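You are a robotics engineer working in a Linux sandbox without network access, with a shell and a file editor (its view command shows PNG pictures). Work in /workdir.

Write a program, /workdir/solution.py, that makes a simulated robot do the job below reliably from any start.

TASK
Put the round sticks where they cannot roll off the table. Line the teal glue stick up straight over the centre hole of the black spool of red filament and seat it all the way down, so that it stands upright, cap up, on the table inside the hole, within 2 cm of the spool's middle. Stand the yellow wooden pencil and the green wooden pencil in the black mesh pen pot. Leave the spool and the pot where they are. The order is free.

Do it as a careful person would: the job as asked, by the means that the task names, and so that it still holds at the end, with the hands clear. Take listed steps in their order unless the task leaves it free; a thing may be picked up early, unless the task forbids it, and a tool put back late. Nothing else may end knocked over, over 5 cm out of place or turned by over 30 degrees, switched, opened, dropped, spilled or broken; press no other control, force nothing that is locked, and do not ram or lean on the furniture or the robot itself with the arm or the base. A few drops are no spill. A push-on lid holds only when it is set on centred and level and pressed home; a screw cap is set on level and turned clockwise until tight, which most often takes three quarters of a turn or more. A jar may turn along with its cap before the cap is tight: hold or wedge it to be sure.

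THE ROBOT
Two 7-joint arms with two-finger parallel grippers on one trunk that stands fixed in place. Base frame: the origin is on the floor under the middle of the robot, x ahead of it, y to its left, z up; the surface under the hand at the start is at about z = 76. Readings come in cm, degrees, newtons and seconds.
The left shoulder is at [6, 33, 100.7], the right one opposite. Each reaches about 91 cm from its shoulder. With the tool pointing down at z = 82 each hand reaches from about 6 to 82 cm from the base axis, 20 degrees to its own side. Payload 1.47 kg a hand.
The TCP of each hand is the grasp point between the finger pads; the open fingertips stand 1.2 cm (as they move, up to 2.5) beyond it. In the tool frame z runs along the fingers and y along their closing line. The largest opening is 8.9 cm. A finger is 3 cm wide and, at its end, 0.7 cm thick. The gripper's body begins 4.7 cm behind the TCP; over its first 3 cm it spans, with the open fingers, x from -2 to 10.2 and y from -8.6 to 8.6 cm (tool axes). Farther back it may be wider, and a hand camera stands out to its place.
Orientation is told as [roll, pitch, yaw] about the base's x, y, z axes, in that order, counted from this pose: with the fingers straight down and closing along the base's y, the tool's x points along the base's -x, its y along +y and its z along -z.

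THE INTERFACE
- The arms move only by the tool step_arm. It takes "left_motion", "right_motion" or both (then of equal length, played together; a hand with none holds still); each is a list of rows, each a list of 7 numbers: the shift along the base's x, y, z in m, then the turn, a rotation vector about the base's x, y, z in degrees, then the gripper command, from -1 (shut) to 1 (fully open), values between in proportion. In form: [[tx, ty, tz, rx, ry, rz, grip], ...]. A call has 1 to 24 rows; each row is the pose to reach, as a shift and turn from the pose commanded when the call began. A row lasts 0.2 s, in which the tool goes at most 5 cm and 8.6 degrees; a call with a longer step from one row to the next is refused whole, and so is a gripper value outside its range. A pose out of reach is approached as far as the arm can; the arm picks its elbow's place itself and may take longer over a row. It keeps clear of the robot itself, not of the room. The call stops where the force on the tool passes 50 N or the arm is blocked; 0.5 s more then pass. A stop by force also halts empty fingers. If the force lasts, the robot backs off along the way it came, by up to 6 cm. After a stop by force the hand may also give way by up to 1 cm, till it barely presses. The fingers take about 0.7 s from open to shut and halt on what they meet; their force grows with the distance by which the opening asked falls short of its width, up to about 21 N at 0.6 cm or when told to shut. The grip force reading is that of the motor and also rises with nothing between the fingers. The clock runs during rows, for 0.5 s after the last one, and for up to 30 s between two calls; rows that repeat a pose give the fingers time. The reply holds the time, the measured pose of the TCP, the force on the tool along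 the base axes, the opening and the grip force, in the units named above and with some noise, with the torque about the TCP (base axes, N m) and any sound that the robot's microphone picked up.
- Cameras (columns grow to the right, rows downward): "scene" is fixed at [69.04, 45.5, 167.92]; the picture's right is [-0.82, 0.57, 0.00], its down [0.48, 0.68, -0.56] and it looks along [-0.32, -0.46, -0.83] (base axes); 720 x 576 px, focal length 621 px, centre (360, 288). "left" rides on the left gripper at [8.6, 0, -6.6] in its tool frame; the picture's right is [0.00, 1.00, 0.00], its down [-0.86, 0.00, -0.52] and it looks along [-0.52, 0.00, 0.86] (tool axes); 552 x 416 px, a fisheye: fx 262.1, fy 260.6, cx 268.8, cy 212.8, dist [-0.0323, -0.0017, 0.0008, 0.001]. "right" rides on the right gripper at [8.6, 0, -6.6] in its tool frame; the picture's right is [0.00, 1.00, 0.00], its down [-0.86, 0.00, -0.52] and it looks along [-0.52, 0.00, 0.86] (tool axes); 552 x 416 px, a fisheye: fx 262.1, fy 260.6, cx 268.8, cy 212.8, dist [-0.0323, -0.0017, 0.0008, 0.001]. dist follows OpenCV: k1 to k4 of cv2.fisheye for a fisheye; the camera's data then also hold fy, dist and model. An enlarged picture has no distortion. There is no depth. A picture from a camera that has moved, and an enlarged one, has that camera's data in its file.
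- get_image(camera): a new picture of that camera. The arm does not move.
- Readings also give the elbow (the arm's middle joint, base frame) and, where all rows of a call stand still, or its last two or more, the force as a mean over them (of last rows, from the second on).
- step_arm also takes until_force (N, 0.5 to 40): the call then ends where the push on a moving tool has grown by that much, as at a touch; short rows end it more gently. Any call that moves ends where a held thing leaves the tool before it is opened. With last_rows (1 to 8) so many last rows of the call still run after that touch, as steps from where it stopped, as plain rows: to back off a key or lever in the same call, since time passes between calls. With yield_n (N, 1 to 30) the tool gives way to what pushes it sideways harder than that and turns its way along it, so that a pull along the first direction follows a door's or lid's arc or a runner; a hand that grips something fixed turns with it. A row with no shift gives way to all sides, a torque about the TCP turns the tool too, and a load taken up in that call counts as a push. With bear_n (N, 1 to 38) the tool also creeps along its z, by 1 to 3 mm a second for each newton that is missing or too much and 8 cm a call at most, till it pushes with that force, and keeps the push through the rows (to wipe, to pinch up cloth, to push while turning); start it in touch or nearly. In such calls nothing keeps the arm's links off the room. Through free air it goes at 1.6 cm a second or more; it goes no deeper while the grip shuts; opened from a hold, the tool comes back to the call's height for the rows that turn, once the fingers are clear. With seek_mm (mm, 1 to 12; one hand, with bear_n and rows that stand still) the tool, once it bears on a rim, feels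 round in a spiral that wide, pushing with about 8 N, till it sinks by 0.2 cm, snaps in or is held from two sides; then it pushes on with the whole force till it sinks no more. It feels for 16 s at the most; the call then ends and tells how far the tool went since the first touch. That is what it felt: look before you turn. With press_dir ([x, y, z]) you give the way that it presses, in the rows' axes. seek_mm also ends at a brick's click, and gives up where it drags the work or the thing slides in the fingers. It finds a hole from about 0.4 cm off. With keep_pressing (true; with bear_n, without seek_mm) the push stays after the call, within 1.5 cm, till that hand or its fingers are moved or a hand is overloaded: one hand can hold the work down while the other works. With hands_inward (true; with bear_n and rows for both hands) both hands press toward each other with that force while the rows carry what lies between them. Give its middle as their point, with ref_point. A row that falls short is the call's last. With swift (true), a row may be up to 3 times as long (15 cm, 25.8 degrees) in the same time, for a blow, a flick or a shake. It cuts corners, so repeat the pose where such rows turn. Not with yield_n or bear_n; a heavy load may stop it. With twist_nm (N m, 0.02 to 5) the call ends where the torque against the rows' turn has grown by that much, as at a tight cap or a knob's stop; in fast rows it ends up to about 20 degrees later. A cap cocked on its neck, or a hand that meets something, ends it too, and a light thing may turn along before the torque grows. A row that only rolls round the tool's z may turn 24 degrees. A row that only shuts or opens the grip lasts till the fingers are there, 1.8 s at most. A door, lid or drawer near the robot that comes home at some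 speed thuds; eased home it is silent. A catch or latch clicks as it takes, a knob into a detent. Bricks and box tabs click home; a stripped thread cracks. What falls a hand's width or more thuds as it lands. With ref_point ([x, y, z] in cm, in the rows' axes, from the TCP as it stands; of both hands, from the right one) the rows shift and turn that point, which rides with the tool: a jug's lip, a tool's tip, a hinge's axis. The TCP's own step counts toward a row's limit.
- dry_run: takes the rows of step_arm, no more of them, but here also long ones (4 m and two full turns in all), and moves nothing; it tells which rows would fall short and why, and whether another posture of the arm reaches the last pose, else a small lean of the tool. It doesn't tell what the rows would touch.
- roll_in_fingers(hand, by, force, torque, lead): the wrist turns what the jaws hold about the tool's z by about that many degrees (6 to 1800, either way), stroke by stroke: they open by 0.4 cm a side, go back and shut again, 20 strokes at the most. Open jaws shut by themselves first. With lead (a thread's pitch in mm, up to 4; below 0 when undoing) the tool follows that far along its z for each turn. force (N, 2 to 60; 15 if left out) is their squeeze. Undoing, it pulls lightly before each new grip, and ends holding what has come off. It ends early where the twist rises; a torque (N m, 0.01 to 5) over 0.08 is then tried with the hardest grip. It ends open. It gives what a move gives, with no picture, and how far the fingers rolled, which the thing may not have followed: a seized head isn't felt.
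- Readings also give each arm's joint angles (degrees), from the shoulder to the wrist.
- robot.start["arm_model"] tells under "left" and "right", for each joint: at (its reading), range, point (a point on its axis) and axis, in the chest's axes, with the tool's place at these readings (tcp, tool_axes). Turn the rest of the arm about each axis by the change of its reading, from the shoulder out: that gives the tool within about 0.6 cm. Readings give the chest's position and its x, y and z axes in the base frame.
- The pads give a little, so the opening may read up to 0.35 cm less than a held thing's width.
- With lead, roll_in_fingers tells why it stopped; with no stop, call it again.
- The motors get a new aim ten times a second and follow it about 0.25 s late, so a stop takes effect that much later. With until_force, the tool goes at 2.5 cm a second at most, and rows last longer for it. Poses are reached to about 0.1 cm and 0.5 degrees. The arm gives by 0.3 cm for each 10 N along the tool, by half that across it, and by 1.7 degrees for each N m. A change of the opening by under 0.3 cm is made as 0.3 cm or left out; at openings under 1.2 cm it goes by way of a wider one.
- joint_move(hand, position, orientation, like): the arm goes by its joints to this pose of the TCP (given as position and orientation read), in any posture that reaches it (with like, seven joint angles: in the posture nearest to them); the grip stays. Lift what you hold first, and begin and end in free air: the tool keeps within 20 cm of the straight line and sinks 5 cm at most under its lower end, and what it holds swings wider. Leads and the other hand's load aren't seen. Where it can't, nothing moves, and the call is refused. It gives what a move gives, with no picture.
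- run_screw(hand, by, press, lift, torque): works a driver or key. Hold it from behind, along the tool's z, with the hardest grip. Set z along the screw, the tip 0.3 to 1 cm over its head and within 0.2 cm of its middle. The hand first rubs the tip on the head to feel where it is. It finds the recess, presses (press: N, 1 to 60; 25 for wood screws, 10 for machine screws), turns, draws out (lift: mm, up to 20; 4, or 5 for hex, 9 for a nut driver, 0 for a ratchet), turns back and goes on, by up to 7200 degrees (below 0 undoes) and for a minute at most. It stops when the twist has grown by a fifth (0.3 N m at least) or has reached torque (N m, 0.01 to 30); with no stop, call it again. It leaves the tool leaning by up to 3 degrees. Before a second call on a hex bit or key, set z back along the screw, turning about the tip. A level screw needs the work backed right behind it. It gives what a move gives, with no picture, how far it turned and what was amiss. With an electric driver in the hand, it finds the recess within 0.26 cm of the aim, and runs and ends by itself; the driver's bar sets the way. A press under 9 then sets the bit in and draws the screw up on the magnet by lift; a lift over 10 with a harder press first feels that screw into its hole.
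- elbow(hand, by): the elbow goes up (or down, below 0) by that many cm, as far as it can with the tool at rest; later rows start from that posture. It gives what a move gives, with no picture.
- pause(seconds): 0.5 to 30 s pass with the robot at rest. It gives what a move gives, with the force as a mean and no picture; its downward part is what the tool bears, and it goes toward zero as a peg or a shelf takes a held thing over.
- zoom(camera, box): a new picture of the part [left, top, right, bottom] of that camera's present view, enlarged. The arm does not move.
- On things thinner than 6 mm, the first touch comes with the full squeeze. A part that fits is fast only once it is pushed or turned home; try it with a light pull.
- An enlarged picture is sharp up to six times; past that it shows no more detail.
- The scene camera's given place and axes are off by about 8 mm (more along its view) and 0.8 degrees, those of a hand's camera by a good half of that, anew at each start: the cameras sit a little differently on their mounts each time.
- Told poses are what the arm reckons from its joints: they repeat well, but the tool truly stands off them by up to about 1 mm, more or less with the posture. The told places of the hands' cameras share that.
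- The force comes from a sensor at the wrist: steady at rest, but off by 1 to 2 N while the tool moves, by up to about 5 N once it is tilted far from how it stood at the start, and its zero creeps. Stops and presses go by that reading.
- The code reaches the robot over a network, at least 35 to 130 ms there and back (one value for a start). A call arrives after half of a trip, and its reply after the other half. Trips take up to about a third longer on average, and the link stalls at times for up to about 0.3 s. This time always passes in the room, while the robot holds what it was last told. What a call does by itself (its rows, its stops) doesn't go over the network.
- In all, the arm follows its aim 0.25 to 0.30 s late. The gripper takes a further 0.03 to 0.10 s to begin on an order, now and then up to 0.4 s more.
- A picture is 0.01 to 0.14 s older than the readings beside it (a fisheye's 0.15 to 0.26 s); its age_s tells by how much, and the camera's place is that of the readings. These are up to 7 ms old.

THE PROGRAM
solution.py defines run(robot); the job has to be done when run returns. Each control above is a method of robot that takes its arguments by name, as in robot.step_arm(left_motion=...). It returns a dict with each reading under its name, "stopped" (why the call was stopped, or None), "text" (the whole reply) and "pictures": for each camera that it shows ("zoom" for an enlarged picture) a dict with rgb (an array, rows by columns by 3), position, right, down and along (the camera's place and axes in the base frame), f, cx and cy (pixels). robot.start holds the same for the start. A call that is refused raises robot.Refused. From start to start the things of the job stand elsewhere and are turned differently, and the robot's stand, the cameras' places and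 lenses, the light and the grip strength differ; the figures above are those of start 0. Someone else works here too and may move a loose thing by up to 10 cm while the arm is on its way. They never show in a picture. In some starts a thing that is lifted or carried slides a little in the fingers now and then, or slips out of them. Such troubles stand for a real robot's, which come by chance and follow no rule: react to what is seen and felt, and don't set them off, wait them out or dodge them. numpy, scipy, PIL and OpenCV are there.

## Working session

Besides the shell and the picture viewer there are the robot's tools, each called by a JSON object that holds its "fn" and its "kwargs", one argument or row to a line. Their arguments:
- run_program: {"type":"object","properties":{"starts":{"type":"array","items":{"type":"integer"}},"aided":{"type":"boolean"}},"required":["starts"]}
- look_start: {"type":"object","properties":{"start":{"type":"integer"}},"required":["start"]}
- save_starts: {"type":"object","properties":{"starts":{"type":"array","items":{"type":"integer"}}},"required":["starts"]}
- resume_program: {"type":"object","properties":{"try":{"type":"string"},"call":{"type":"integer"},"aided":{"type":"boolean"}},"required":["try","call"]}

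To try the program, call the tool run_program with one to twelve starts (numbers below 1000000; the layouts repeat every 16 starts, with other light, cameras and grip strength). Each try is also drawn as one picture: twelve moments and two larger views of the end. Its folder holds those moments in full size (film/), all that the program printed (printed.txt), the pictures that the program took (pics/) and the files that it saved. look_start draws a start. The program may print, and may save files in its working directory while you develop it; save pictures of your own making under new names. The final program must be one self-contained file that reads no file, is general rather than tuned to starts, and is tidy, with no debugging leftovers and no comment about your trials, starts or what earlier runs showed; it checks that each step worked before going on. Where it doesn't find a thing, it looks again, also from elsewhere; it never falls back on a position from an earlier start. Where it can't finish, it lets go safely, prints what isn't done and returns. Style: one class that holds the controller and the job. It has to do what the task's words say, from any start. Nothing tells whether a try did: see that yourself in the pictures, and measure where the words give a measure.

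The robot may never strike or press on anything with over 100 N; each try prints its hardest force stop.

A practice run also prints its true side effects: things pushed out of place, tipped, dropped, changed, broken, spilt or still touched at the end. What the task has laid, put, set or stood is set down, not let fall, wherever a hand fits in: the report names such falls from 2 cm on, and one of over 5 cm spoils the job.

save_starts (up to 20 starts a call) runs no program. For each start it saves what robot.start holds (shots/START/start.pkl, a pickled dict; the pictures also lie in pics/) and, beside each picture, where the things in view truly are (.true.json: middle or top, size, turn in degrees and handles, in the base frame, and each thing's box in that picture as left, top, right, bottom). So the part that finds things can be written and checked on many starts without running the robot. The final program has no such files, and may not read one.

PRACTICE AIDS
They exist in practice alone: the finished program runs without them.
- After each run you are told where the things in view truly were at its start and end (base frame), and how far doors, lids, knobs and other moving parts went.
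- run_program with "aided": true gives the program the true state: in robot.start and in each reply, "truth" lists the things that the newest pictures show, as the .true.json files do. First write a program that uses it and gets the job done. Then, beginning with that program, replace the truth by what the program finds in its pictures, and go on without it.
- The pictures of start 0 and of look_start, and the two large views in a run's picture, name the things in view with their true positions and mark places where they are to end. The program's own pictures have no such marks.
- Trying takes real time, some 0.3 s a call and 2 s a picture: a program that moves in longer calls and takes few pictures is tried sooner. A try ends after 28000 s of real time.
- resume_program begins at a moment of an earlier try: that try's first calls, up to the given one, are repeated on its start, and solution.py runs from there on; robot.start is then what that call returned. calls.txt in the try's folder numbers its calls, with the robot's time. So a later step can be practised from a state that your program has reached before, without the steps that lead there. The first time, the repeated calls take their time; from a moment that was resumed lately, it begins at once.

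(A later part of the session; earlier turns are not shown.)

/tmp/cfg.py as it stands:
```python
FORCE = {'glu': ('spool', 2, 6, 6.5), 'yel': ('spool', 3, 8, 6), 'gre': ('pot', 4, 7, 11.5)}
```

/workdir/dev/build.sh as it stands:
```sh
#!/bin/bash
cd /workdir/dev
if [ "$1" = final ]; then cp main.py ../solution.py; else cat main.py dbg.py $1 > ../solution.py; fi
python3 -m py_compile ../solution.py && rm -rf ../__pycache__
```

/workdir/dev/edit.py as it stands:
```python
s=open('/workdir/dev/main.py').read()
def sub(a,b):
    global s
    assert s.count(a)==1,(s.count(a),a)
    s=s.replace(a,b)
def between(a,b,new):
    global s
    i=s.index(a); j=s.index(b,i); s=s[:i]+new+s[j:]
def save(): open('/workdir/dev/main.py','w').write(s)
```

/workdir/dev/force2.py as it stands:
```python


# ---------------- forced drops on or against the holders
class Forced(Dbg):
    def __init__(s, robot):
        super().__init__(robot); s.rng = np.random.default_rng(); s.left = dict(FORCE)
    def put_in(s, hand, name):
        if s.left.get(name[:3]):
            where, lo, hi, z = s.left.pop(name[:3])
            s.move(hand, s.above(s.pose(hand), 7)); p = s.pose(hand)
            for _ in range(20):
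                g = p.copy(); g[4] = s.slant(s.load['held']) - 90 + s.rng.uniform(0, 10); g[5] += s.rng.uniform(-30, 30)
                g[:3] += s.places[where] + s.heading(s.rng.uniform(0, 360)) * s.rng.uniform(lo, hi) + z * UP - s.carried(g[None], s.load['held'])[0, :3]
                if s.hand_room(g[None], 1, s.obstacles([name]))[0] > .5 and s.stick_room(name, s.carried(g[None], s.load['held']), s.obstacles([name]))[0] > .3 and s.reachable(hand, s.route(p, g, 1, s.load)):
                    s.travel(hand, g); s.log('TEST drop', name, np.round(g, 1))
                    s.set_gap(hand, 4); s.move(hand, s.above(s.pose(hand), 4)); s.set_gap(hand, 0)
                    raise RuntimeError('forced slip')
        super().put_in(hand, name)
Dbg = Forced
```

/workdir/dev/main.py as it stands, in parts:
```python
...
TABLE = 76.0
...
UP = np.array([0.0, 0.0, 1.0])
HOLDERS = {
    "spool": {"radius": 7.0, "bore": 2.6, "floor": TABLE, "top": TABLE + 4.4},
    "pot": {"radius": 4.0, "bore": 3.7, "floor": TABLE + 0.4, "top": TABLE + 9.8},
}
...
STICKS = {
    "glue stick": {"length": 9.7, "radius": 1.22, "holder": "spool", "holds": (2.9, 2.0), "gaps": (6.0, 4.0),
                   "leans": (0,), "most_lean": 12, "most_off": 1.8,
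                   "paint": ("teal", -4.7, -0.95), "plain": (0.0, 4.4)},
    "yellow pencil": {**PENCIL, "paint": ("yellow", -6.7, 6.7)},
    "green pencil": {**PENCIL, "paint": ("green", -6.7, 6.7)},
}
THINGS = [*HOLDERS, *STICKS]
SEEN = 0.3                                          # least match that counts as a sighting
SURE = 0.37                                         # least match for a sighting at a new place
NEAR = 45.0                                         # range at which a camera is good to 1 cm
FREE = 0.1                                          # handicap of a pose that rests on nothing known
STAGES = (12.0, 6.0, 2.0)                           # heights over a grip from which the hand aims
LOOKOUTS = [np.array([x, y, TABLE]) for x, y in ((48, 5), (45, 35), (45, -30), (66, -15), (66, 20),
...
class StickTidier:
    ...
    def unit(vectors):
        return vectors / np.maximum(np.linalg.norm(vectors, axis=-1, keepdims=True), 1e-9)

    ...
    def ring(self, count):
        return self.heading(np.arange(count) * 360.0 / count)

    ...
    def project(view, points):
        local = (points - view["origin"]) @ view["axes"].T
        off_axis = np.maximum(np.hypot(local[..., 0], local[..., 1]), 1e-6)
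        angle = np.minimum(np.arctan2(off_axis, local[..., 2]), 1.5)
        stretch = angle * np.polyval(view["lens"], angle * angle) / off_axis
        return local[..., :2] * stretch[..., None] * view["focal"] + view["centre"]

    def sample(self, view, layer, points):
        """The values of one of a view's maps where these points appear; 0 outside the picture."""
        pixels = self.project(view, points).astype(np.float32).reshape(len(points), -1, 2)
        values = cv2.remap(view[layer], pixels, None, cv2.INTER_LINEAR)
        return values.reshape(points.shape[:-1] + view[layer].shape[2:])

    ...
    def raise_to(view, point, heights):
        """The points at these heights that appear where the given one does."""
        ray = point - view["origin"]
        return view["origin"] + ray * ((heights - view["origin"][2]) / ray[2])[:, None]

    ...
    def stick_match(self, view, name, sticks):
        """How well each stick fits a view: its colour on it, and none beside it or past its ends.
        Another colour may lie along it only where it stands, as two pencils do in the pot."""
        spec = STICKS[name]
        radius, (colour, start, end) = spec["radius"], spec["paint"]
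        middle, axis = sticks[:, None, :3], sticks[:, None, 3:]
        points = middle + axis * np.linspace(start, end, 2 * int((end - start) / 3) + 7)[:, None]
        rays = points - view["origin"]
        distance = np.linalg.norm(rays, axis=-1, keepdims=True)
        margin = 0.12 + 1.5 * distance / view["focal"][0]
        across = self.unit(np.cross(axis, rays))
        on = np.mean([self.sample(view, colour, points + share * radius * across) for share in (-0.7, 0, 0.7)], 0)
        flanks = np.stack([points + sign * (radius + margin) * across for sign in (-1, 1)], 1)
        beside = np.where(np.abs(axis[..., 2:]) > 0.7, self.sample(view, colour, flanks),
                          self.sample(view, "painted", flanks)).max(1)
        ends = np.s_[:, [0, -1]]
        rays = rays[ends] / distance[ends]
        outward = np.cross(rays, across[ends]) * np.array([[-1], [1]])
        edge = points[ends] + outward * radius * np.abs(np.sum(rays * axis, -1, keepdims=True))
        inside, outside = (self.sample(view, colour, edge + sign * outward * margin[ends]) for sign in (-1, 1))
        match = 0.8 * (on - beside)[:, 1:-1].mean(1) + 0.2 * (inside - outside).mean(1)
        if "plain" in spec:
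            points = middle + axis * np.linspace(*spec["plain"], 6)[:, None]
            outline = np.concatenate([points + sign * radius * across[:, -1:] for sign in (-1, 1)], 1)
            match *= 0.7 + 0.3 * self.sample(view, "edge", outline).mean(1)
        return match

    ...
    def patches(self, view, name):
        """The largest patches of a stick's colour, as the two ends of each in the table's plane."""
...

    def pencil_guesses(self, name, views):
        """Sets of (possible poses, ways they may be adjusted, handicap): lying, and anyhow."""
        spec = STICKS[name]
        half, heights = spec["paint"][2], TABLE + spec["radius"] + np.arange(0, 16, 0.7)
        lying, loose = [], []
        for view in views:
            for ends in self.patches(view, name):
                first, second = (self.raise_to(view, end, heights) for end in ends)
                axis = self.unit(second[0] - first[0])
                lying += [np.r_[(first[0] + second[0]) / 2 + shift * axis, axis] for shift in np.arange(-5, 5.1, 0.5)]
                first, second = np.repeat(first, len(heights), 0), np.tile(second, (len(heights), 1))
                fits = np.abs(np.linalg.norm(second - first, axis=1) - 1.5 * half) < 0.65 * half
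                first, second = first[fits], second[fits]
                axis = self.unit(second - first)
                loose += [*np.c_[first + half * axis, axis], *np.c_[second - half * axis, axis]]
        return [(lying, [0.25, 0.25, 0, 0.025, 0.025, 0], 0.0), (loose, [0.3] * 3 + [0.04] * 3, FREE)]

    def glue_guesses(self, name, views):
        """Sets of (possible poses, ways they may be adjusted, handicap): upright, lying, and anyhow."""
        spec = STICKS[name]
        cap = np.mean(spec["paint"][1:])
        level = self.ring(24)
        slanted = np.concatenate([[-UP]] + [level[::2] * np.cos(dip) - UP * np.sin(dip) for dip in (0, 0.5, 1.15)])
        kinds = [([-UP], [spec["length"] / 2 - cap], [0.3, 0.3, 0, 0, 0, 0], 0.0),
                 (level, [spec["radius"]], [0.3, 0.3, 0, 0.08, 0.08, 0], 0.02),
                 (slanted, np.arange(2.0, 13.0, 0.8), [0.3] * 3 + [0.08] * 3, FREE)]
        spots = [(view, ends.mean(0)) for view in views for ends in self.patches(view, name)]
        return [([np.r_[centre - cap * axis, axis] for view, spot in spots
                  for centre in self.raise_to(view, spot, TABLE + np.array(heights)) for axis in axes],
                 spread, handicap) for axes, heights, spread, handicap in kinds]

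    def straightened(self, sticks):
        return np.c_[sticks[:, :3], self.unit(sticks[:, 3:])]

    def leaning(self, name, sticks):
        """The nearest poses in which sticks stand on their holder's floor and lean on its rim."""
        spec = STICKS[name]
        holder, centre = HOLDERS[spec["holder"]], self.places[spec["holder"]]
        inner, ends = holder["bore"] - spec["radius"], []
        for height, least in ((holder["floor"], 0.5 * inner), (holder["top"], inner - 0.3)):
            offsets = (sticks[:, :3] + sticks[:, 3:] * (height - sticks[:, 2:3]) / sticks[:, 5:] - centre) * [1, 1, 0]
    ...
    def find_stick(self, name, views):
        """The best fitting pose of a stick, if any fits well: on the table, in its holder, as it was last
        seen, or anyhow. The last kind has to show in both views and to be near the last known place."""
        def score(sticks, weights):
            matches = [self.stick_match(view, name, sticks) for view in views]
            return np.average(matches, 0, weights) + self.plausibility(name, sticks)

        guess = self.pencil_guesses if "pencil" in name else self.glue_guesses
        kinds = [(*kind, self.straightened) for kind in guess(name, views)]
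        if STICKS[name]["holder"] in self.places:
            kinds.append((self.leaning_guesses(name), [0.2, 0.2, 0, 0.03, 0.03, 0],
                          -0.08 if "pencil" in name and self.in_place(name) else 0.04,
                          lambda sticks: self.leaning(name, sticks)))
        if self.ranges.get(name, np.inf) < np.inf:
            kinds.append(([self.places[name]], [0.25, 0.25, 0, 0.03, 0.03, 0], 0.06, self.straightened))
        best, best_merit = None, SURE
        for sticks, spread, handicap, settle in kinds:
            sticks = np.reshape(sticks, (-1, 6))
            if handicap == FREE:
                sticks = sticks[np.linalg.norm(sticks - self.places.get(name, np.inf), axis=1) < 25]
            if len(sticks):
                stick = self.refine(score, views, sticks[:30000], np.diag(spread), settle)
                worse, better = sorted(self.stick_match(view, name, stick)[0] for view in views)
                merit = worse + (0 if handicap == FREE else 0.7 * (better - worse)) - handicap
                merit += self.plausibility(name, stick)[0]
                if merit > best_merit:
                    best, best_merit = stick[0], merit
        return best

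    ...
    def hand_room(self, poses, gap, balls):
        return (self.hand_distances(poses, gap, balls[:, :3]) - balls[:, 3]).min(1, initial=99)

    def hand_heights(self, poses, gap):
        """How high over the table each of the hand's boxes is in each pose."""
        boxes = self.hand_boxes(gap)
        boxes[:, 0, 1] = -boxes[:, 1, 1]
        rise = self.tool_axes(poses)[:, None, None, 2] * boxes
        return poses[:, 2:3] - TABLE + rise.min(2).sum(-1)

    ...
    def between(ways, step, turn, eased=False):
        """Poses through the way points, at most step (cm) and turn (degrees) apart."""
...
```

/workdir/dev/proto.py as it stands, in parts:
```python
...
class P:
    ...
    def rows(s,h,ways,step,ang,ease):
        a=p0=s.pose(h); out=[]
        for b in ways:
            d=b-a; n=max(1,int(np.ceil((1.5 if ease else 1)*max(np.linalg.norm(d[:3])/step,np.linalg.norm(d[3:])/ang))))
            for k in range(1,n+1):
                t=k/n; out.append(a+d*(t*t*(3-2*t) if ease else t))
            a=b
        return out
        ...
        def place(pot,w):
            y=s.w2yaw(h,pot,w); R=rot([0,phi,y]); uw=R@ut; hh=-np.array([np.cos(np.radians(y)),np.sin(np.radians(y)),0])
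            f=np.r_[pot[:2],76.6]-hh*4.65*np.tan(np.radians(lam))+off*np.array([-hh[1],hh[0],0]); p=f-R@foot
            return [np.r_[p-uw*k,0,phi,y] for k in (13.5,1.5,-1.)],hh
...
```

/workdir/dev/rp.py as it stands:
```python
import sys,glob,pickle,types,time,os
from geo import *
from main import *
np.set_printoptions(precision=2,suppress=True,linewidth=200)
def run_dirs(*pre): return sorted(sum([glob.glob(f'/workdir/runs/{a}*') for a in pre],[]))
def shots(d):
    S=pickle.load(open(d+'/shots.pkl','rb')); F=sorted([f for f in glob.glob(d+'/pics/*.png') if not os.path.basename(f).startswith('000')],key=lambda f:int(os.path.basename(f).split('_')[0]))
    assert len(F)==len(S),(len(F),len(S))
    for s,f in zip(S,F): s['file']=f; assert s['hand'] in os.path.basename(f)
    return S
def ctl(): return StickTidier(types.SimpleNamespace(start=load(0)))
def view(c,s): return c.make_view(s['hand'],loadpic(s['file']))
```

```bash
cd /workdir/dev; cp main.py main_v3.py; cat > /tmp/e.py <<'EOF'
from edit import *
between('''    def pencil_guesses(self''','''    def straightened(self''','''    def pencil_guesses(self, name, views):
        """Sets of (possible poses, ways they may be adjusted, handicap): lying, perched, and anyhow."""
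        spec = STICKS[name]
        half, heights = spec["paint"][2], TABLE + spec["radius"] + np.arange(0, 16, 0.7)
        lying, perched, loose = [], [], []
        for view in views:
            for ends in self.patches(view, name):
                first, second = (self.raise_to(view, end, LEVELS + spec["radius"]) for end in ends)
                axis = self.unit(second[0] - first[0])
                for middle, kind in zip((first + second) / 2, (lying, perched, perched)):
                    kind += [np.r_[middle + shift * axis, axis] for shift in np.arange(-5, 5.1, 0.5)]
                first, second = (self.raise_to(view, end, heights) for end in ends)
                first, second = np.repeat(first, len(heights), 0), np.tile(second, (len(heights), 1))
                fits = np.abs(np.linalg.norm(second - first, axis=1) - 1.5 * half) < 0.65 * half
                first, second = first[fits], second[fits]
                axis = self.unit(second - first)
                loose += [*np.c_[first + half * axis, axis], *np.c_[second - half * axis, axis]]
        level = [0.25, 0.25, 0, 0.025, 0.025, 0]
        return [(lying, level, 0.0), (perched, level, PERCHED), (loose, [0.3] * 3 + [0.04] * 3, FREE)]

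    def glue_guesses(self, name, views):
        """Sets of (possible poses, ways they may be adjusted, handicap): upright, lying, perched, and anyhow."""
        spec = STICKS[name]
        cap = np.mean(spec["paint"][1:])
        level = self.ring(24)
        slanted = np.concatenate([[-UP]] + [level[::2] * np.cos(dip) - UP * np.sin(dip) for dip in (0, 0.5, 1.15)])
        kinds = [([-UP], [TABLE + spec["length"] / 2 - cap], [0.3, 0.3, 0, 0, 0, 0], 0.0),
                 (level, LEVELS[:1] + spec["radius"], [0.3, 0.3, 0, 0.08, 0.08, 0], 0.02),
                 (level, LEVELS[1:] + spec["radius"], [0.3, 0.3, 0, 0.08, 0.08, 0], PERCHED),
                 (slanted, TABLE + np.arange(2.0, 13.0, 0.8), [0.3] * 3 + [0.08] * 3, FREE)]
        spots = [(view, ends.mean(0)) for view in views for ends in self.patches(view, name)]
        return [([np.r_[centre - cap * axis, axis] for view, spot in spots
                  for centre in self.raise_to(view, spot, np.array(heights)) for axis in axes],
                 spread, handicap) for axes, heights, spread, handicap in kinds]

    def on_top(self, name, sticks):
        """Which of these level sticks are borne by the spool's face or the pot's rim."""
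        return np.any([(np.abs(sticks[:, 2] - STICKS[name]["radius"] - holder["top"]) < 0.1)
                       & (np.linalg.norm((sticks[:, :3] - self.places.get(other, np.inf))[:, :2], axis=1)
                          < holder["radius"] + 0.5) for other, holder in HOLDERS.items()], 0)

''')
sub('''        """The best fitting pose of a stick, if any fits well: on the table, in its holder, as it was last
        seen, or anyhow. The last kind has to show in both views and to be near the last known place."""''',
'''        """The best fitting pose of a stick, if any fits well: on the table, on or in a holder, as it was
        last seen, or anyhow. The last kind has to show in both views and to be near the last known place."""''')
sub('''            if handicap == FREE:
                sticks = sticks[np''','''            if handicap == PERCHED:
                sticks = sticks[self.on_top(name, sticks)]
            if handicap == FREE:
                sticks = sticks[np''')
sub('''FREE = 0.1                                          # handicap of a pose that rests on nothing known
''','''PERCHED = 0.05                                      # handicap of a pose that lies on top of a holder
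FREE = 0.1                                          # handicap of a pose that rests on nothing known
''')
sub('''THINGS = [*HOLDERS, *STICKS]
''','''THINGS = [*HOLDERS, *STICKS]
LEVELS = np.array([TABLE] + [holder["top"] for holder in HOLDERS.values()])     # what a stick may lie on
''')
save()
EOF
python3 /tmp/e.py 2>&1 || PYTHONPATH=. python3 /tmp/e.py; time python3 t_obs.py 019_start2 019_start3 | cut -c1-200 | head -50
```

```text
Traceback (most recent call last):
  File "/tmp/e.py", line 1, in <module>
    from edit import *
ModuleNotFoundError: No module named 'edit'
glu IN n6 m0.21 x0.28; glu out n9 m0.13 x0.29; glu unseen n5 m0.00 x0.00; gre IN n4 m0.19 x0.23; gre out n48 m0.15 x2.06; gre unseen n12 m0.00 x0.00; pot out n23 m0.20 x0.49; pot unseen n10 m0.00 x0.0
019_start2 58 yellow pencil IN 1.1070052963789723 30 [0.77 0.69] [45.6 15.2 83.7 -0.4 -0.4 -0.8] [-0.7 -0.8  0.2]
019_start2 60 yellow pencil out 1.335660359789762 25 [0.81 0.69] [45.5 14.9 83.7 -0.4 -0.4 -0.8] [-0.8 -1.1  0.2]
019_start2 62 yellow pencil out 1.3601459482129021 26 [0.81 0.62] [45.6 14.9 83.7 -0.4 -0.4 -0.8] [-0.7 -1.1  0.2]
019_start2 80 yellow pencil IN 1.0791438281169008 30 [0.81 0.67] [45.6 15.2 83.7 -0.4 -0.4 -0.8] [-0.7 -0.8  0.2]
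019_start2 82 yellow pencil out 1.2472435565289377 25 [0.84 0.65] [45.6 15.  83.7 -0.4 -0.4 -0.8] [-0.7 -1.   0.2]
019_start2 84 green pencil out 2.0598429986315234 19 [0.83 0.65] [44.5 10.8 84.3 -0.4 -0.4  0.8] [ 0.8 -0.7 -1.8]
019_start2 90 yellow pencil IN 1.151920965574546 28 [0.82 0.66] [45.6 15.1 83.6 -0.4 -0.4 -0.8] [-0.7 -0.9  0.1]
019_start2 92 yellow pencil IN 1.2323772478550394 25 [0.91 0.43] [45.6 15.  83.6 -0.4 -0.4 -0.8] [-0.7 -1.   0.1]
019_start2 94 yellow pencil IN 1.3076657591082772 24 [0.89 0.69] [45.5 15.  83.6 -0.4 -0.4 -0.8] [-0.8 -1.   0.1]
019_start2 96 yellow pencil out 1.3927827765940322 22 [0.67 0.38] [45.5 14.9 83.6 -0.4 -0.5 -0.8] [-0.8 -1.1  0.1]
019_start3 52 yellow pencil out 4.039682057035735 30 [0.49 0.41] [53.9 12.6 80.8  0.9  0.5  0. ] [-3.6 -1.9 -0. ]
019_start3 54 yellow pencil out 2.8974495369856896 45 [0.34 0.48] [54.9 13.2 80.8  0.9  0.5  0. ] [-2.6 -1.3 -0. ]
019_start3 56 yellow pencil out 3.3435140437115067 38 [0.46 0.36] [54.5 13.  80.8  0.9  0.5  0. ] [-3.  -1.5 -0. ]
019_start3 58 yellow pencil out 3.9501851099050125 36 [0.4 0.4] [54.  12.6 80.8  0.9  0.5  0. ] [-3.5 -1.9 -0. ]
019_start3 62 yellow pencil out 5.133692305253654 34 [0.33 0.5 ] [52.9 12.1 80.8  0.9  0.5  0. ] [-4.5 -2.4 -0. ]
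019_start3 64 yellow pencil out 4.02558936025727 27 [0.54 0.43] [53.9 12.6 80.8  0.9  0.5  0. ] [-3.6 -1.9 -0. ]
real	1m23.430s
user	2m15.012s
sys	0m3.771s
```

```bash
cd /workdir/dev; cat > /tmp/v.py <<'EOF'
from rp import *
S=shots(run_dirs('019_start3')[0]); c=ctl(); rows=[]
for k in (56,58,70,71):
    s=S[k]; c.mount_error[s['hand']]=s['mount']; v=view(c,s)
    u,w=c.project(v,np.array([59,14,81.])).astype(int)
    crop=lambda a:cv2.resize(a[w-80:w+80,u-60:u+60],None,fx=3,fy=3,interpolation=cv2.INTER_NEAREST)
    rows.append(np.vstack([crop(v['rgb'])[...,::-1],crop(np.dstack([v['teal'],v['green'],v['yellow']])*255)]))
cv2.imwrite('/tmp/m.png',np.hstack(rows))
print([t for t in S[70]['truth'] if t['name']=='pencil'])
EOF
PYTHONPATH=. python3 /tmp/v.py
```

```text
Traceback (most recent call last):
  File "/tmp/v.py", line 1, in <module>
    from rp import *
  File "/workdir/dev/rp.py", line 2, in <module>
    from geo import *
  File "/workdir/dev/geo.py", line 1, in <module>
    import numpy as np, cv2, pickle, json
ModuleNotFoundError: No module named 'cv2'
```

View /tmp/m.png

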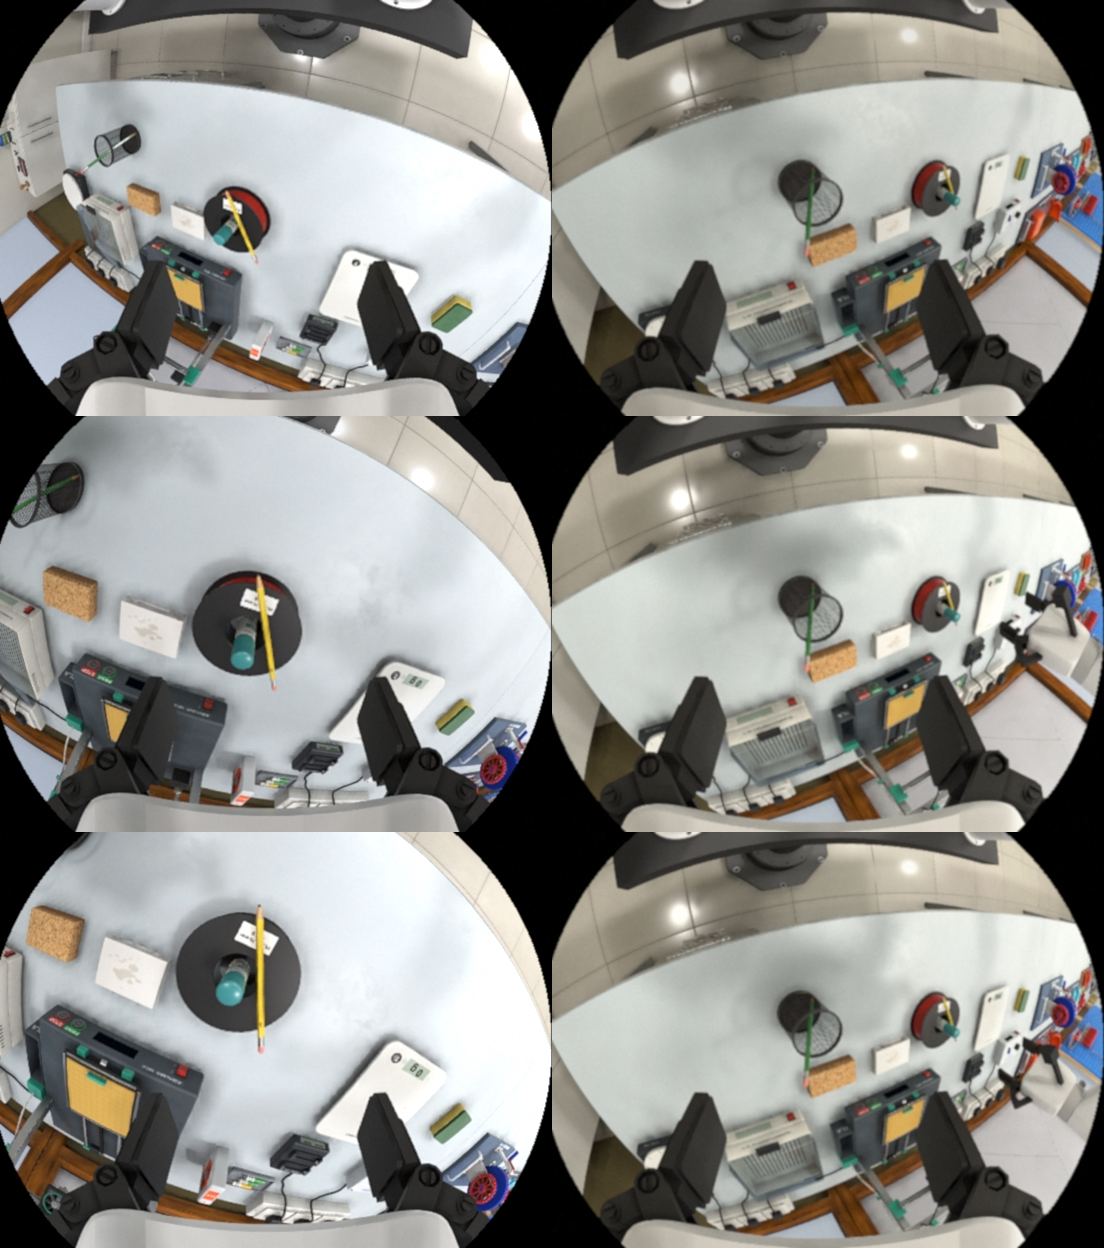

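```bash
cd /workdir/dev; cp /tmp/v.py v_tmp.py; python3 v_tmp.py
```

```text
[{'name': 'pencil', 'centre': [58.6, 15.1, 80.8], 'size': [17.2, 0.8, 0.8], 'yaw': -152.0, 'tilt': 9, 'foot_top_z': [80.3, 81.2]}, {'name': 'pencil', 'centre': [48.7, -21.9, 83.5], 'size': [17.2, 0.8, 0.8], 'yaw': 131.0, 'tilt': 75, 'foot_top_z': [76.2, 90.8]}][ WARN:0@1.418] global loadsave.cpp:1063 imwrite_ Unsupported depth image for selected encoder is fallbacked to CV_8U.
```

View /tmp/m.png

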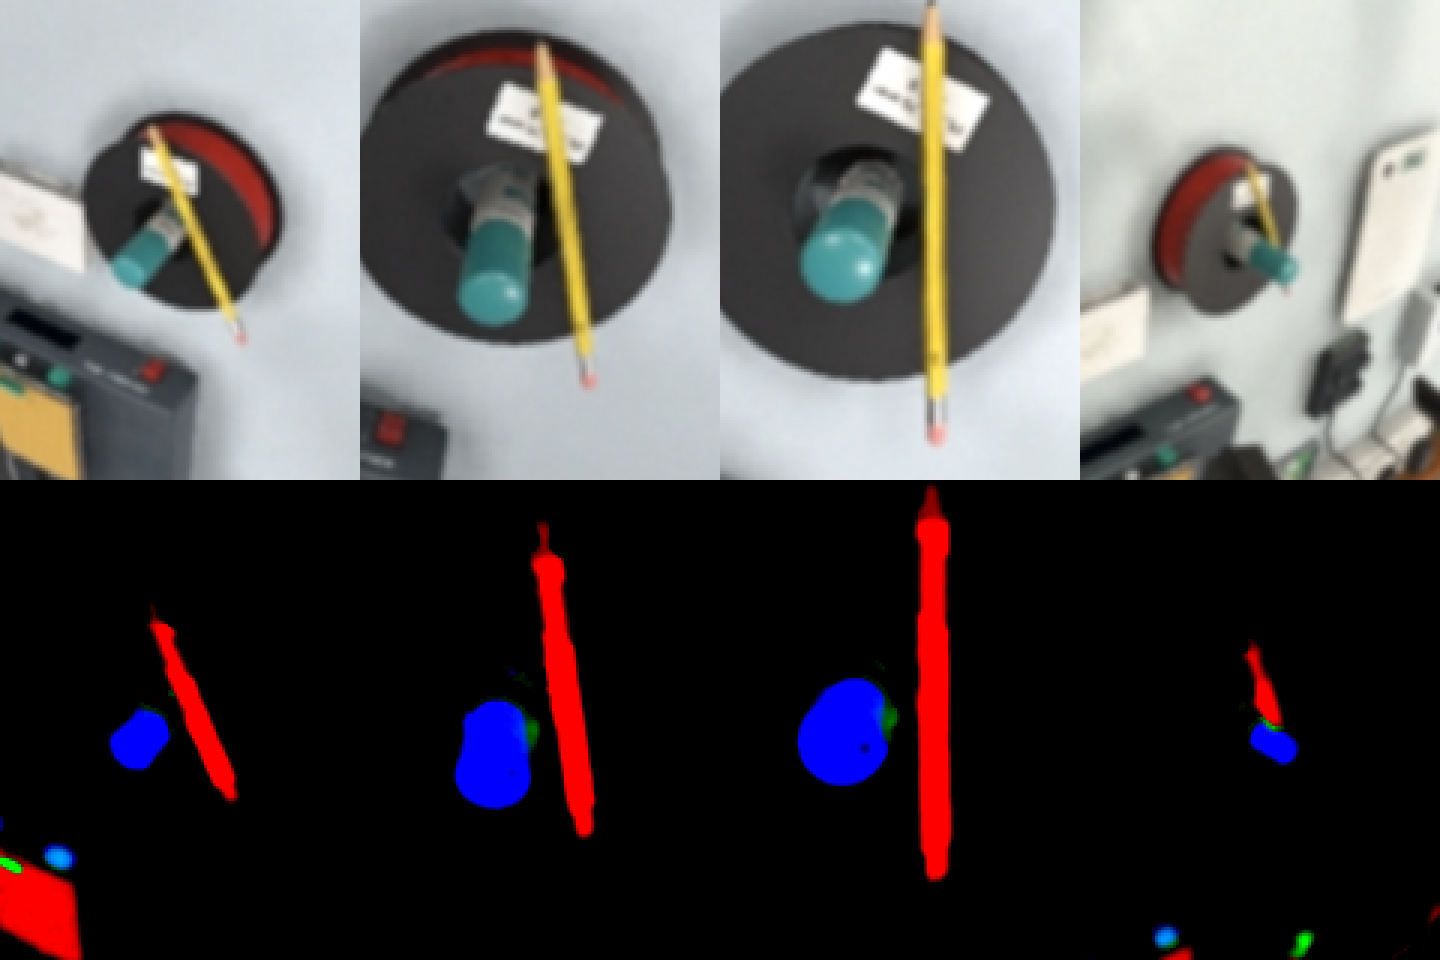

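```bash
cd /workdir/dev; cat > e_tmp.py <<'EOF'
from edit import *
sub('''        beside = np.where(np.abs(axis[..., 2:]) > 0.7, self.sample(view, colour, flanks),
                          self.sample(view, "painted", flanks)).max(1)
''','''        any_paint = self.sample(view, "painted", flanks).max(1) * (np.abs(sticks[:, 5:]) < 0.7)
        beside = np.maximum(self.sample(view, colour, flanks).max(1), np.minimum(any_paint, on))
''')
save()
EOF
python3 e_tmp.py; time python3 t_obs.py 019_start3 019_start9 019_start10 019_start12 | cut -c1-700 | head -40
```

```text
glu IN n26 m0.19 x0.35; glu out n25 m0.16 x1.22; glu unseen n6 m0.00 x0.00; gre IN n9 m0.24 x0.65; gre out n98 m0.09 x0.21; gre unseen n11 m0.00 x0.00; pot out n59 m0.20 x0.40; pot unseen n8 m0.00 x0.00; spo out n26 m0.18 x0.36; spo unseen n15 m0.00 x0.00; yel IN n11 m0.19 x0.75; yel out n58 m0.07 x0.28; yel unseen n4 m0.00 x0.00
19_start10 48 glue stick out 1.22103893877369 26 [0.81 0.  ] [54.3 13.2 81.6 -0.3 -0.9  0. ] [0.2 0.9 0.8]
real	2m5.828s
user	4m3.455s
sys	0m3.379s
```

```bash
cd /workdir/dev; cat > e_tmp.py <<'EOF'
from edit import *
sub('''        if self.ranges.get(name, np.inf) < np.inf:
''','''        if name in self.places and self.ranges[name] < np.inf:
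''')
save()
EOF
python3 e_tmp.py
python3 - <<'EOF'
s=open('/workdir/dev/force2.py').read()
s=s.replace("if s.hand_room(g[None], 1,","if s.hand_heights(g[None], 1).min() > 1 and s.hand_room(g[None], 1,")
open('/workdir/dev/force2.py','w').write(s)
EOF
echo "FORCE = {'yel': ('spool', 2, 5, 6), 'gre': ('pot', 1, 4, 11.3)}" > /tmp/cfg.py; ./build.sh "force2.py /tmp/cfg.py"
```

```text
(no output)
```

{"fn": "run_program", "kwargs": {
  "starts": [18,19,21,24],
  "aided": true
}}

```text
start 18: the program ran to its end; ended at 359 s after 218 calls; force stops 0; side effects: none; picture: runs/020_start18/film.png
truly, at the start (base frame, cm): glue stick middle [57.5, 51.2, 80.8], turned -62.0 degrees; table near end top [55.0, 3.0, 76.0], turned -90.0 degrees; pencil middle [43.1, -0.6, 76.4], turned -173.0 degrees; pen pot middle [45.0, 15.0, 80.9], turned -45.0 degrees; pencil middle [54.2, -35.4, 76.4], turned -70.0 degrees; filament spool middle [53.3, 34.9, 78.2], turned -90.0 degrees; printed bearing block middle [70.0, -6.0, 77.1], turned -90.0 degrees
truly, at the end (base frame, cm): glue stick middle [53.3, 34.9, 80.8], turned -63.0 degrees; table near end top [55.0, 3.0, 76.0], turned -90.0 degrees; pencil middle [46.2, 16.1, 83.5], turned -129.0 degrees; pen pot middle [45.0, 15.0, 80.9], turned -45.0 degrees; pencil middle [45.4, 16.3, 83.8], turned -149.0 degrees; filament spool middle [53.3, 34.9, 78.2], turned -90.0 degrees
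truly, parts that move: parts scale tare button slides from 0 (shut) to 2 (open) mm: -0 at the start, -0 to -0 on the way, -0 at the end; servo tester knob turns from -80 (shut) to 80 (open) degrees: -0 at the start, -0 to -0 on the way, -0 at the end; front left charger contact slides from 0 (shut) to 3 (open) mm: -0 at the start, -0 to -0 on the way, -0 at the end; rear left charger contact slides from 0 (shut) to 3 (open) mm: -0 at the start, -0 to -0 on the way, -0 at the end; servo tester switch turns from -12 (shut) to 12 (open) degrees: -12 at the start, -12 to -12 on the way, -12 at the end; servo horn turns from -88 (shut) to 88 (open) degrees: -0 at the start, -0 to -0 on the way, -0 at the end; printer switch turns from -12 (shut) to 12 (open) degrees: -12 at the start, -12 to -12 on the way, -12 at the end; printer stop key slides from 0 (shut) to 2 (open) mm: -0 at the start, -0 to -0 on the way, -0 at the end
The green pencil: forced slip

start 19: the program ran to its end; ended at 324 s after 209 calls; force stops 0; side effects: none; picture: runs/020_start19/film.png
truly, at the start (base frame, cm): glue stick middle [47.7, 34.9, 80.8], turned -105.0 degrees; table near end top [50.0, 8.0, 76.0], turned -90.0 degrees; pencil middle [42.3, 17.4, 76.4], turned -164.0 degrees; pen pot middle [47.5, -21.0, 80.9], turned 6.0 degrees; pencil middle [37.2, -0.9, 76.4], turned 32.0 degrees; filament spool middle [58.9, 12.4, 78.2], turned -90.0 degrees; parts scale tare button middle [59.4, 38.5, 77.9], slid to -0.0 (shut 0.0, open 0.2); sanding block middle [64.0, -17.0, 77.5], turned -90.0 degrees; printed bearing block middle [65.0, -1.0, 77.1], turned -90.0 degrees
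truly, at the end (base frame, cm): glue stick middle [59.0, 12.5, 80.8], turned -109.0 degrees; table near end top [50.0, 8.0, 76.0], turned -90.0 degrees; pencil middle [48.7, -22.4, 83.7], turned -19.0 degrees; pen pot middle [47.5, -21.0, 80.9], turned 6.0 degrees; pencil middle [48.2, -19.7, 83.5], turned -109.0 degrees; parts scale tare button middle [59.4, 38.5, 77.9], slid to -0.0 (shut 0.0, open 0.2); filament spool middle [58.9, 12.4, 78.2], turned -90.0 degrees
truly, parts that move: parts scale tare button slides from 0 (shut) to 2 (open) mm: -0 at the start, -0 to -0 on the way, -0 at the end; printer switch turns from -12 (shut) to 12 (open) degrees: -12 at the start, -12 to -12 on the way, -12 at the end; front left charger contact slides from 0 (shut) to 3 (open) mm: -0 at the start, -0 to -0 on the way, -0 at the end; rear left charger contact slides from 0 (shut) to 3 (open) mm: -0 at the start, -0 to -0 on the way, -0 at the end; print key slides from 0 (shut) to 2 (open) mm: -0 at the start, -0 to -0 on the way, -0 at the end; bed carriage slides from 0 (shut) to 130 (open) mm: 0 at the start, 0 to 0 on the way, 0 at the end; printer stop key slides from 0 (shut) to 2 (open) mm: -0 at the start, -0 to -0 on the way, -0 at the end; printer gantry slides from 0 (shut) to 135 (open) mm: 0 at the start, 0 to 0 on the way, 0 at the end
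The green pencil: forced slip
The yellow pencil: forced slip
The yellow pencil: the left arm fell short of its aim

start 21: the program ran to its end; ended at 424 s after 262 calls; force stops 0; side effects: none; picture: runs/020_start21/film.png
truly, at the start (base frame, cm): glue stick middle [44.7, 2.2, 80.8], turned -171.0 degrees; table near end top [50.0, -2.0, 76.0], turned -90.0 degrees; pencil middle [36.8, 7.7, 76.4], turned -93.0 degrees; pen pot middle [52.0, -27.9, 80.9], turned 101.0 degrees; pencil middle [41.4, -35.3, 76.4], turned 60.0 degrees; sanding block middle [64.0, -27.0, 77.5], turned -90.0 degrees; filament spool middle [54.4, 5.3, 78.2], turned -90.0 degrees
truly, at the end (base frame, cm): glue stick middle [54.4, 5.3, 80.8], turned -147.0 degrees; table near end top [50.0, -2.0, 76.0], turned -90.0 degrees; pencil middle [52.5, -29.5, 83.6], turned 133.0 degrees; pen pot middle [52.0, -27.9, 80.9], turned 101.0 degrees; pencil middle [53.3, -28.7, 83.5], turned 131.0 degrees; parts scale tare button middle [59.4, 28.5, 77.9], slid to -0.0 (shut 0.0, open 0.2)
truly, parts that move: parts scale tare button slides from 0 (shut) to 2 (open) mm: -0 at the start, -0 to -0 on the way, -0 at the end; print key slides from 0 (shut) to 2 (open) mm: -0 at the start, -0 to -0 on the way, -0 at the end; printer stop key slides from 0 (shut) to 2 (open) mm: -0 at the start, -0 to -0 on the way, -0 at the end; bed carriage slides from 0 (shut) to 130 (open) mm: 0 at the start, 0 to 0 on the way, 0 at the end; printer switch turns from -12 (shut) to 12 (open) degrees: -12 at the start, -12 to -12 on the way, -12 at the end; print head slides from -60 (shut) to 60 (open) mm: 0 at the start, 0 to 0 on the way, 0 at the end; filament dryer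 switch turns from -12 (shut) to 12 (open) degrees: -12 at the start, -12 to -12 on the way, -12 at the end; turntable switch turns from -12 (shut) to 12 (open) degrees: -12 at the start, -12 to -12 on the way, -12 at the end
The green pencil: forced slip
The green pencil: stopped in row 3 (right hand): the held thing left the tool; the commanded pose is now the measured one
The yellow pencil: it has moved
The yellow pencil: forced slip

start 24: the program ran to its end; ended at 294 s after 191 calls; force stops 0; side effects: none; picture: runs/020_start24/film.png
truly, at the start (base frame, cm): glue stick middle [45.5, 34.7, 80.8], turned -138.0 degrees; table near end top [55.0, 3.0, 76.0], turned -90.0 degrees; pencil middle [45.8, 6.8, 76.4], turned -163.0 degrees; pen pot middle [52.9, -6.4, 80.9], turned 40.0 degrees; pencil middle [55.4, -18.6, 76.4], turned -151.0 degrees
truly, at the end (base frame, cm): glue stick middle [61.3, 21.5, 80.8], turned -132.0 degrees; table near end top [55.0, 3.0, 76.0], turned -90.0 degrees; pencil middle [60.5, -4.4, 83.5], turned -151.0 degrees; pen pot middle [59.5, -5.8, 80.9], turned 42.0 degrees; pencil middle [61.1, -5.3, 83.6], turned 26.0 degrees; filament spool middle [61.5, 21.5, 78.2], turned -90.0 degrees
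truly, parts that move: parts scale tare button slides from 0 (shut) to 2 (open) mm: -0 at the start, -0 to -0 on the way, -0 at the end; front left charger contact slides from 0 (shut) to 3 (open) mm: -0 at the start, -0 to -0 on the way, -0 at the end; front right charger contact slides from 0 (shut) to 3 (open) mm: -0 at the start, -0 to -0 on the way, -0 at the end; printer switch turns from -12 (shut) to 12 (open) degrees: -12 at the start, -12 to -12 on the way, -12 at the end; rear right charger contact slides from 0 (shut) to 3 (open) mm: -0 at the start, -0 to -0 on the way, -0 at the end; rear left charger contact slides from 0 (shut) to 3 (open) mm: -0 at the start, -0 to -0 on the way, -0 at the end; bed carriage slides from 0 (shut) to 130 (open) mm: 0 at the start, 0 to 0 on the way, 0 at the end; print key slides from 0 (shut) to 2 (open) mm: -0 at the start, -0 to -0 on the way, -0 at the end
The green pencil: forced slip
```

```bash
cd /workdir/dev; python3 summ.py 020 | grep -v "SHORT\|joint_move\| dry " | cut -c1-220; grep -o "^\[[0-9 ]*\]\| pot\[[^]]*\]" ../runs/020_start24/log.txt | tr '\n' ' ' | cut -c1-1500
```

```text
== 020_start18
    [46 212] TEST drop green pencil [ 43.5  19.7  90.2   0.    9.5 -91.2]
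    [46 225] TROUBLE green pencil forced slip
    [48 228] gre[44. 15.5 86.2 -0. ] r40 .87/.47 e[a0.37 l-0.23 z0.08 y0.4] MOVED6.5
    [48 228] LOOK [43.96 15.53 86.18]
    [50 242] GRIP yellow pencil left [ 48.3  19.2  90.2   0.    0.  230.3] hold 1.6 gap 3.0 cost 3.4
    [54 271] GRIP green pencil left [ 44.3  22.7  87.3   0.    0.  268.4] hold 1.6 gap 3.0 cost 7.9
    [74 359] END [np.True_, np.True_, np.True_] 61.306537132
== 020_start19
    [30 110] TEST drop green pencil [ 39.6 -22.5  89.8   0.    5.4  10.5]
    [30 123] TROUBLE green pencil forced slip
    [32 127] gre[44.4 -26.7 76.4 0. ] r47 .55/.89 e[a0.41 l0.06 z-0.02 y-0.3] MOVED16.8
    [32 127] LOOK [ 44.41 -26.66  76.38]
    [34 136] GRIP green pencil right [ 38.7 -25.   78.5   0.    0.  -16.1] hold 2.6 gap 3.0 cost 5.2
    [50 196] GRIP yellow pencil left [ 46.3  18.5  78.5   0.    0.  196. ] hold 3.8 gap 3.0 cost 3.1
    [56 226] TEST drop yellow pencil [ 64.6  12.1  84.7   0.2   6.9 198.5]
    [56 245] TROUBLE yellow pencil forced slip
    [58 248] yel[60.1 10.7 81. 0. ] r55 .56/.72 e[a0.85 l-0.22 z0.22 y-0.1] MOVED6.1
    [58 257] GRIP yellow pencil left [55.6  9.1 82.9  0.   0.  19.9] hold 3.8 gap 3.0 cost 7.1
    [70 315] TROUBLE yellow pencil the left arm fell short of its aim
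    [72 324] END [np.True_, np.True_, np.True_] 55.128157471
== 020_start21
    [8 34] GRIP glue stick left [44.6  2.3 84.8  0.   0.  -8.5] hold 2.0 gap 6.0 cost 2.4
    [30 113] TEST drop green pencil [  51.   -31.5   89.5   -0.1    0.7 -288.2]
    [30 135] TROUBLE green pencil forced slip
    [32 135] gre[52.5 -27.3 86.2 -0. ] r41 .77/.84 e[a0.35 l0.14 z0.08 y0.5] MOVED5.3
    [32 135] LOOK [ 52.47 -27.33  86.18]
    [34 144] GRIP green pencil right [  54.6  -20.6   87.3    0.     0.  -107.8] hold 1.6 gap 3.0 cost 2.8
    [40 165] STOP stopped in row 3 (right hand): the held thing left the tool; the commanded pose is now the measured one
    [40 174] TROUBLE green pencil stopped in row 3 (right hand): the held thing left the tool; the commanded pose is now the measured one
    [42 174] gre[51. -39.5 76.4 -0. ] r49 .40/.90 e[a-0.52 l-0.08 z-0.02 y0.0] MOVED20.8
    [64 268] yel[45. 1.9 76.4 0. ] r15 .96/.82 e[a-0.47 l0.05 z-0.02 y-0.6] MOVED9.9
    [64 276] TROUBLE yellow pencil it has moved
    [66 287] GRIP yellow pencil left [44.9 -2.9 78.5  0.   0.  88.4] hold 3.8 gap 3.0 cost 4.1
    [72 310] TEST drop yellow pencil [58.5 -0.3 84.7  0.3  7.7 89.9]
    [72 322] TROUBLE yellow pencil forced slip
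    [74 326] LOOK [58.46  4.2  86.  ]
    [76 331] yel[57.9 3.7 80.8 0. ] r31 .70/.62 e[a-0.59 l0.07 z-0.02 y-0.0] MOVED6.4
    [76 342] GRIP yellow pencil left [ 57.9   8.5  82.9   0.    0.  270. ] hold 3.8 gap 3.0 cost 7.8
    [92 424] END [np.True_, np.True_, np.True_] 72.293468502
== 020_start24
    [26 95] pot[59.6 -5.6] r23 .00/.72 e[0.23 -0.05] MOVED7.1
    [30 111] TEST drop green pencil [  61.3   -3.2   90.    -0.1    6.8 -141.9]
    [30 125] TROUBLE green pencil forced slip
    [32 125] gre[57.7 -6.1 86.2 -0. ] r52 .73/.78 e[a0.83 l-0.16 z0.08 y0.6] MOVED6.1
    [32 125] LOOK [57.65 -6.09 86.18]
    [34 136] GRIP green pencil right [  52.3  -10.4   87.3    0.     0.  -321.5] hold 1.6 gap 3.0 cost 4.0
    [50 218] GRIP yellow pencil right [  49.7    8.    78.5    0.     0.  -162.1] hold 3.8 gap 3.0 cost 3.1
    [66 294] END [np.True_, np.True_, np.True_] 51.935919468
glu-far:n4 m0.22 x0.25; glu-near:n28 m0.20 x0.45; gre-unseen:5; pen-far:n45 m0.11 x0.27; pen-near:n58 m0.06 x0.69; penIN-far:n1 m0.21 x0.21; penIN-near:n15 m0.25 x0.62; pot-far:n25 m0.25 x0.69; pot-near:n16 m0.23 x0.52; 
[3 19] [6 35] [8 35]  pot[52.6 -6.4] [8 35] [10 48]  pot[52.6 -6.5] [12 53] [14 56] [14 60] [16 61]  pot[52.6 -6.5] [16 61] [16 61] [18 65]  pot[52.6 -6.5] [18 65] [18 71] [20 71] [22 77]  pot[52.6 -6.5] [24 83]  pot[52.5 -6.4] [24 83] [26 95]  pot[59.6 -5.6] [28 100] [30 103] [30 106] [30 107] [30 111] [30 114] [30 125] [32 125] [32 125] [34 130] [34 136] [36 153] [38 159] [40 162] [40 166] [42 167]  pot[59.2 -5.8] [42 167] [42 167] [44 179] [44 179] [44 188] [46 188] [48 196] [48 210] [50 210] [50 218] [52 228]  pot[59.5 -5.5] [54 233] [56 236] [56 239] [56 240] [56 241] [56 241] [56 241] [56 241] [56 241] [56 241] [56 241] [56 241] [56 241] [56 241] [58 243]  pot[59.5 -5.5] [58 243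] [58 243] [60 250] [60 250] [60 262] [62 262] [64 270] [64 285] [66 288] [66 294] 
```

```bash
cd /workdir/runs; sed -n '/^\[64 /,$p' 020_start19/log.txt | cut -c1-260; sed -n '/^\[48 /,/^\[54 /p' 020_start18/log.txt | grep -v " dry "| cut -c1-330
```

```text
[64 270]   obs yel[60.4 10.6 81. 0. ] r18 .96/.52 e[a0.62 l0.03 z0.22 y-0.4]
[64 274]  touch z82.88 goal 82.32 F [0.5, -0.1, 0.1] J [39, 26, -14, 107, 8, 48, -140]
[64 275]  shut 0.76
[66 276]   obs spo[58.8 12.3] r24 .57/.30 e[-0.13 -0.06] | pot= .00/.28 | glu[58.7 12.8 80.9 -1. ] r21 .59/.72 e[-0.31 0.33 0.05] dz9.7/9.7 IN | gre= .01/.36
[66 276]  held [-4.78  1.97] slant 88.4 was [-4.78  1.89] 89.4 z90 e[a-0.76 l0.04 z0.14 y-0.3] 
[66 276]  seat (array([ 46.4, -21.7,  89.9,   0. ,  73.4, 147.5]), 3.6)
[68 287]   obs spo= .03/.30 | pot= .01/.21 | glu= .00/.86 | gre= .00/.33
[68 287]  held [-4.78  1.97] slant 88.4 was [-4.78  1.97] 88.4 z107 e[ 0.   -0.05  0.67] dz16.8/16.8 
[68 298]  touch z90.59 goal 88.12 F [1.2, -0.3, 1.3] J [122, 82, -77, 100, 157, 8, -75]
[70 298]   obs pot[47.4 -21. ] r26 .30/.19 e[-0.05 -0. ]
[70 300] SHORT left hand out of reach, approached as far as the arm can: row 2 (row 2: the arm would meet the robot's body; short by 1.8 cm and 0.0 degrees)
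[70 311] SHORT left hand out of reach, approached as far as the arm can: row 12 (row 12: joint 3, 7 at its end (1 is at the shoulder); short by 0.6 cm and 2.0 degrees)
[70 315] joint_move [62.2, -61.1, -39.3, 127.5, -17.9, 89.7, -138.7]
[70 315] TROUBLE yellow pencil the left arm fell short of its aim
[72 318]   obs spo= .59/.39 | pot= .33/.43 | glu= .52/.91 | yel[48.9 -22.3 83.8 -0.8] r43 .77/.78 e[0.17 0.13 0.14] dz14.9/14.8 MOVED5.1 IN | gre= .13/.51
[72 324] END [np.True_, np.True_, np.True_] 55.128157471
[48 228]   obs spo= .56/.24 | pot= .21/.00 | glu= .79/.90 | yel= .61/.34 | gre[44. 15.5 86.2 -0. ] r40 .87/.47 e[a0.37 l-0.23 z0.08 y0.4] MOVED6.5
[48 228] LOOK [43.96 15.53 86.18]
[50 233]   obs spo= .48/.24 | pot= .22/.00 | glu= .00/.90 | yel[45.5 15.9 83.6 -0.8] r31 .89/.60 e[-0.66 -0.2 0.1 ] dz14.1/14.5 | gre[44. 15.7 86.2 -0. ] r28 .90/.47 e[a0.25 l-0.17 z0.08 y-0.1]
[50 242] GRIP yellow pencil left [ 48.3  19.2  90.2   0.    0.  230.3] hold 1.6 gap 3.0 cost 3.4
[52 255]   obs spo UNSEEN | pot= .25/.00 | glu[53.2 35.1 80.9 -1. ] r30 .91/.79 e[-0.1 0.17 0.05] dz9.7/9.7 IN | yel[45.7 16.1 83.6 -0.8] r29 .46/.63 e[-0.47 -0.05 0.1 ] dz14.6/14.5 IN | gre[44.1 15.7 86.2 -0. ] r27 .97/.35 e[a0.22 l-0.05 z0.08 y0.4]
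[54 271]   obs spo= .56/.24 | pot= .21/.00 | glu= .87/.79 | yel= .33/.64 | gre= .65/.37
```

```bash
cd /workdir/dev; ./build.sh
```

```text
(no output)
```

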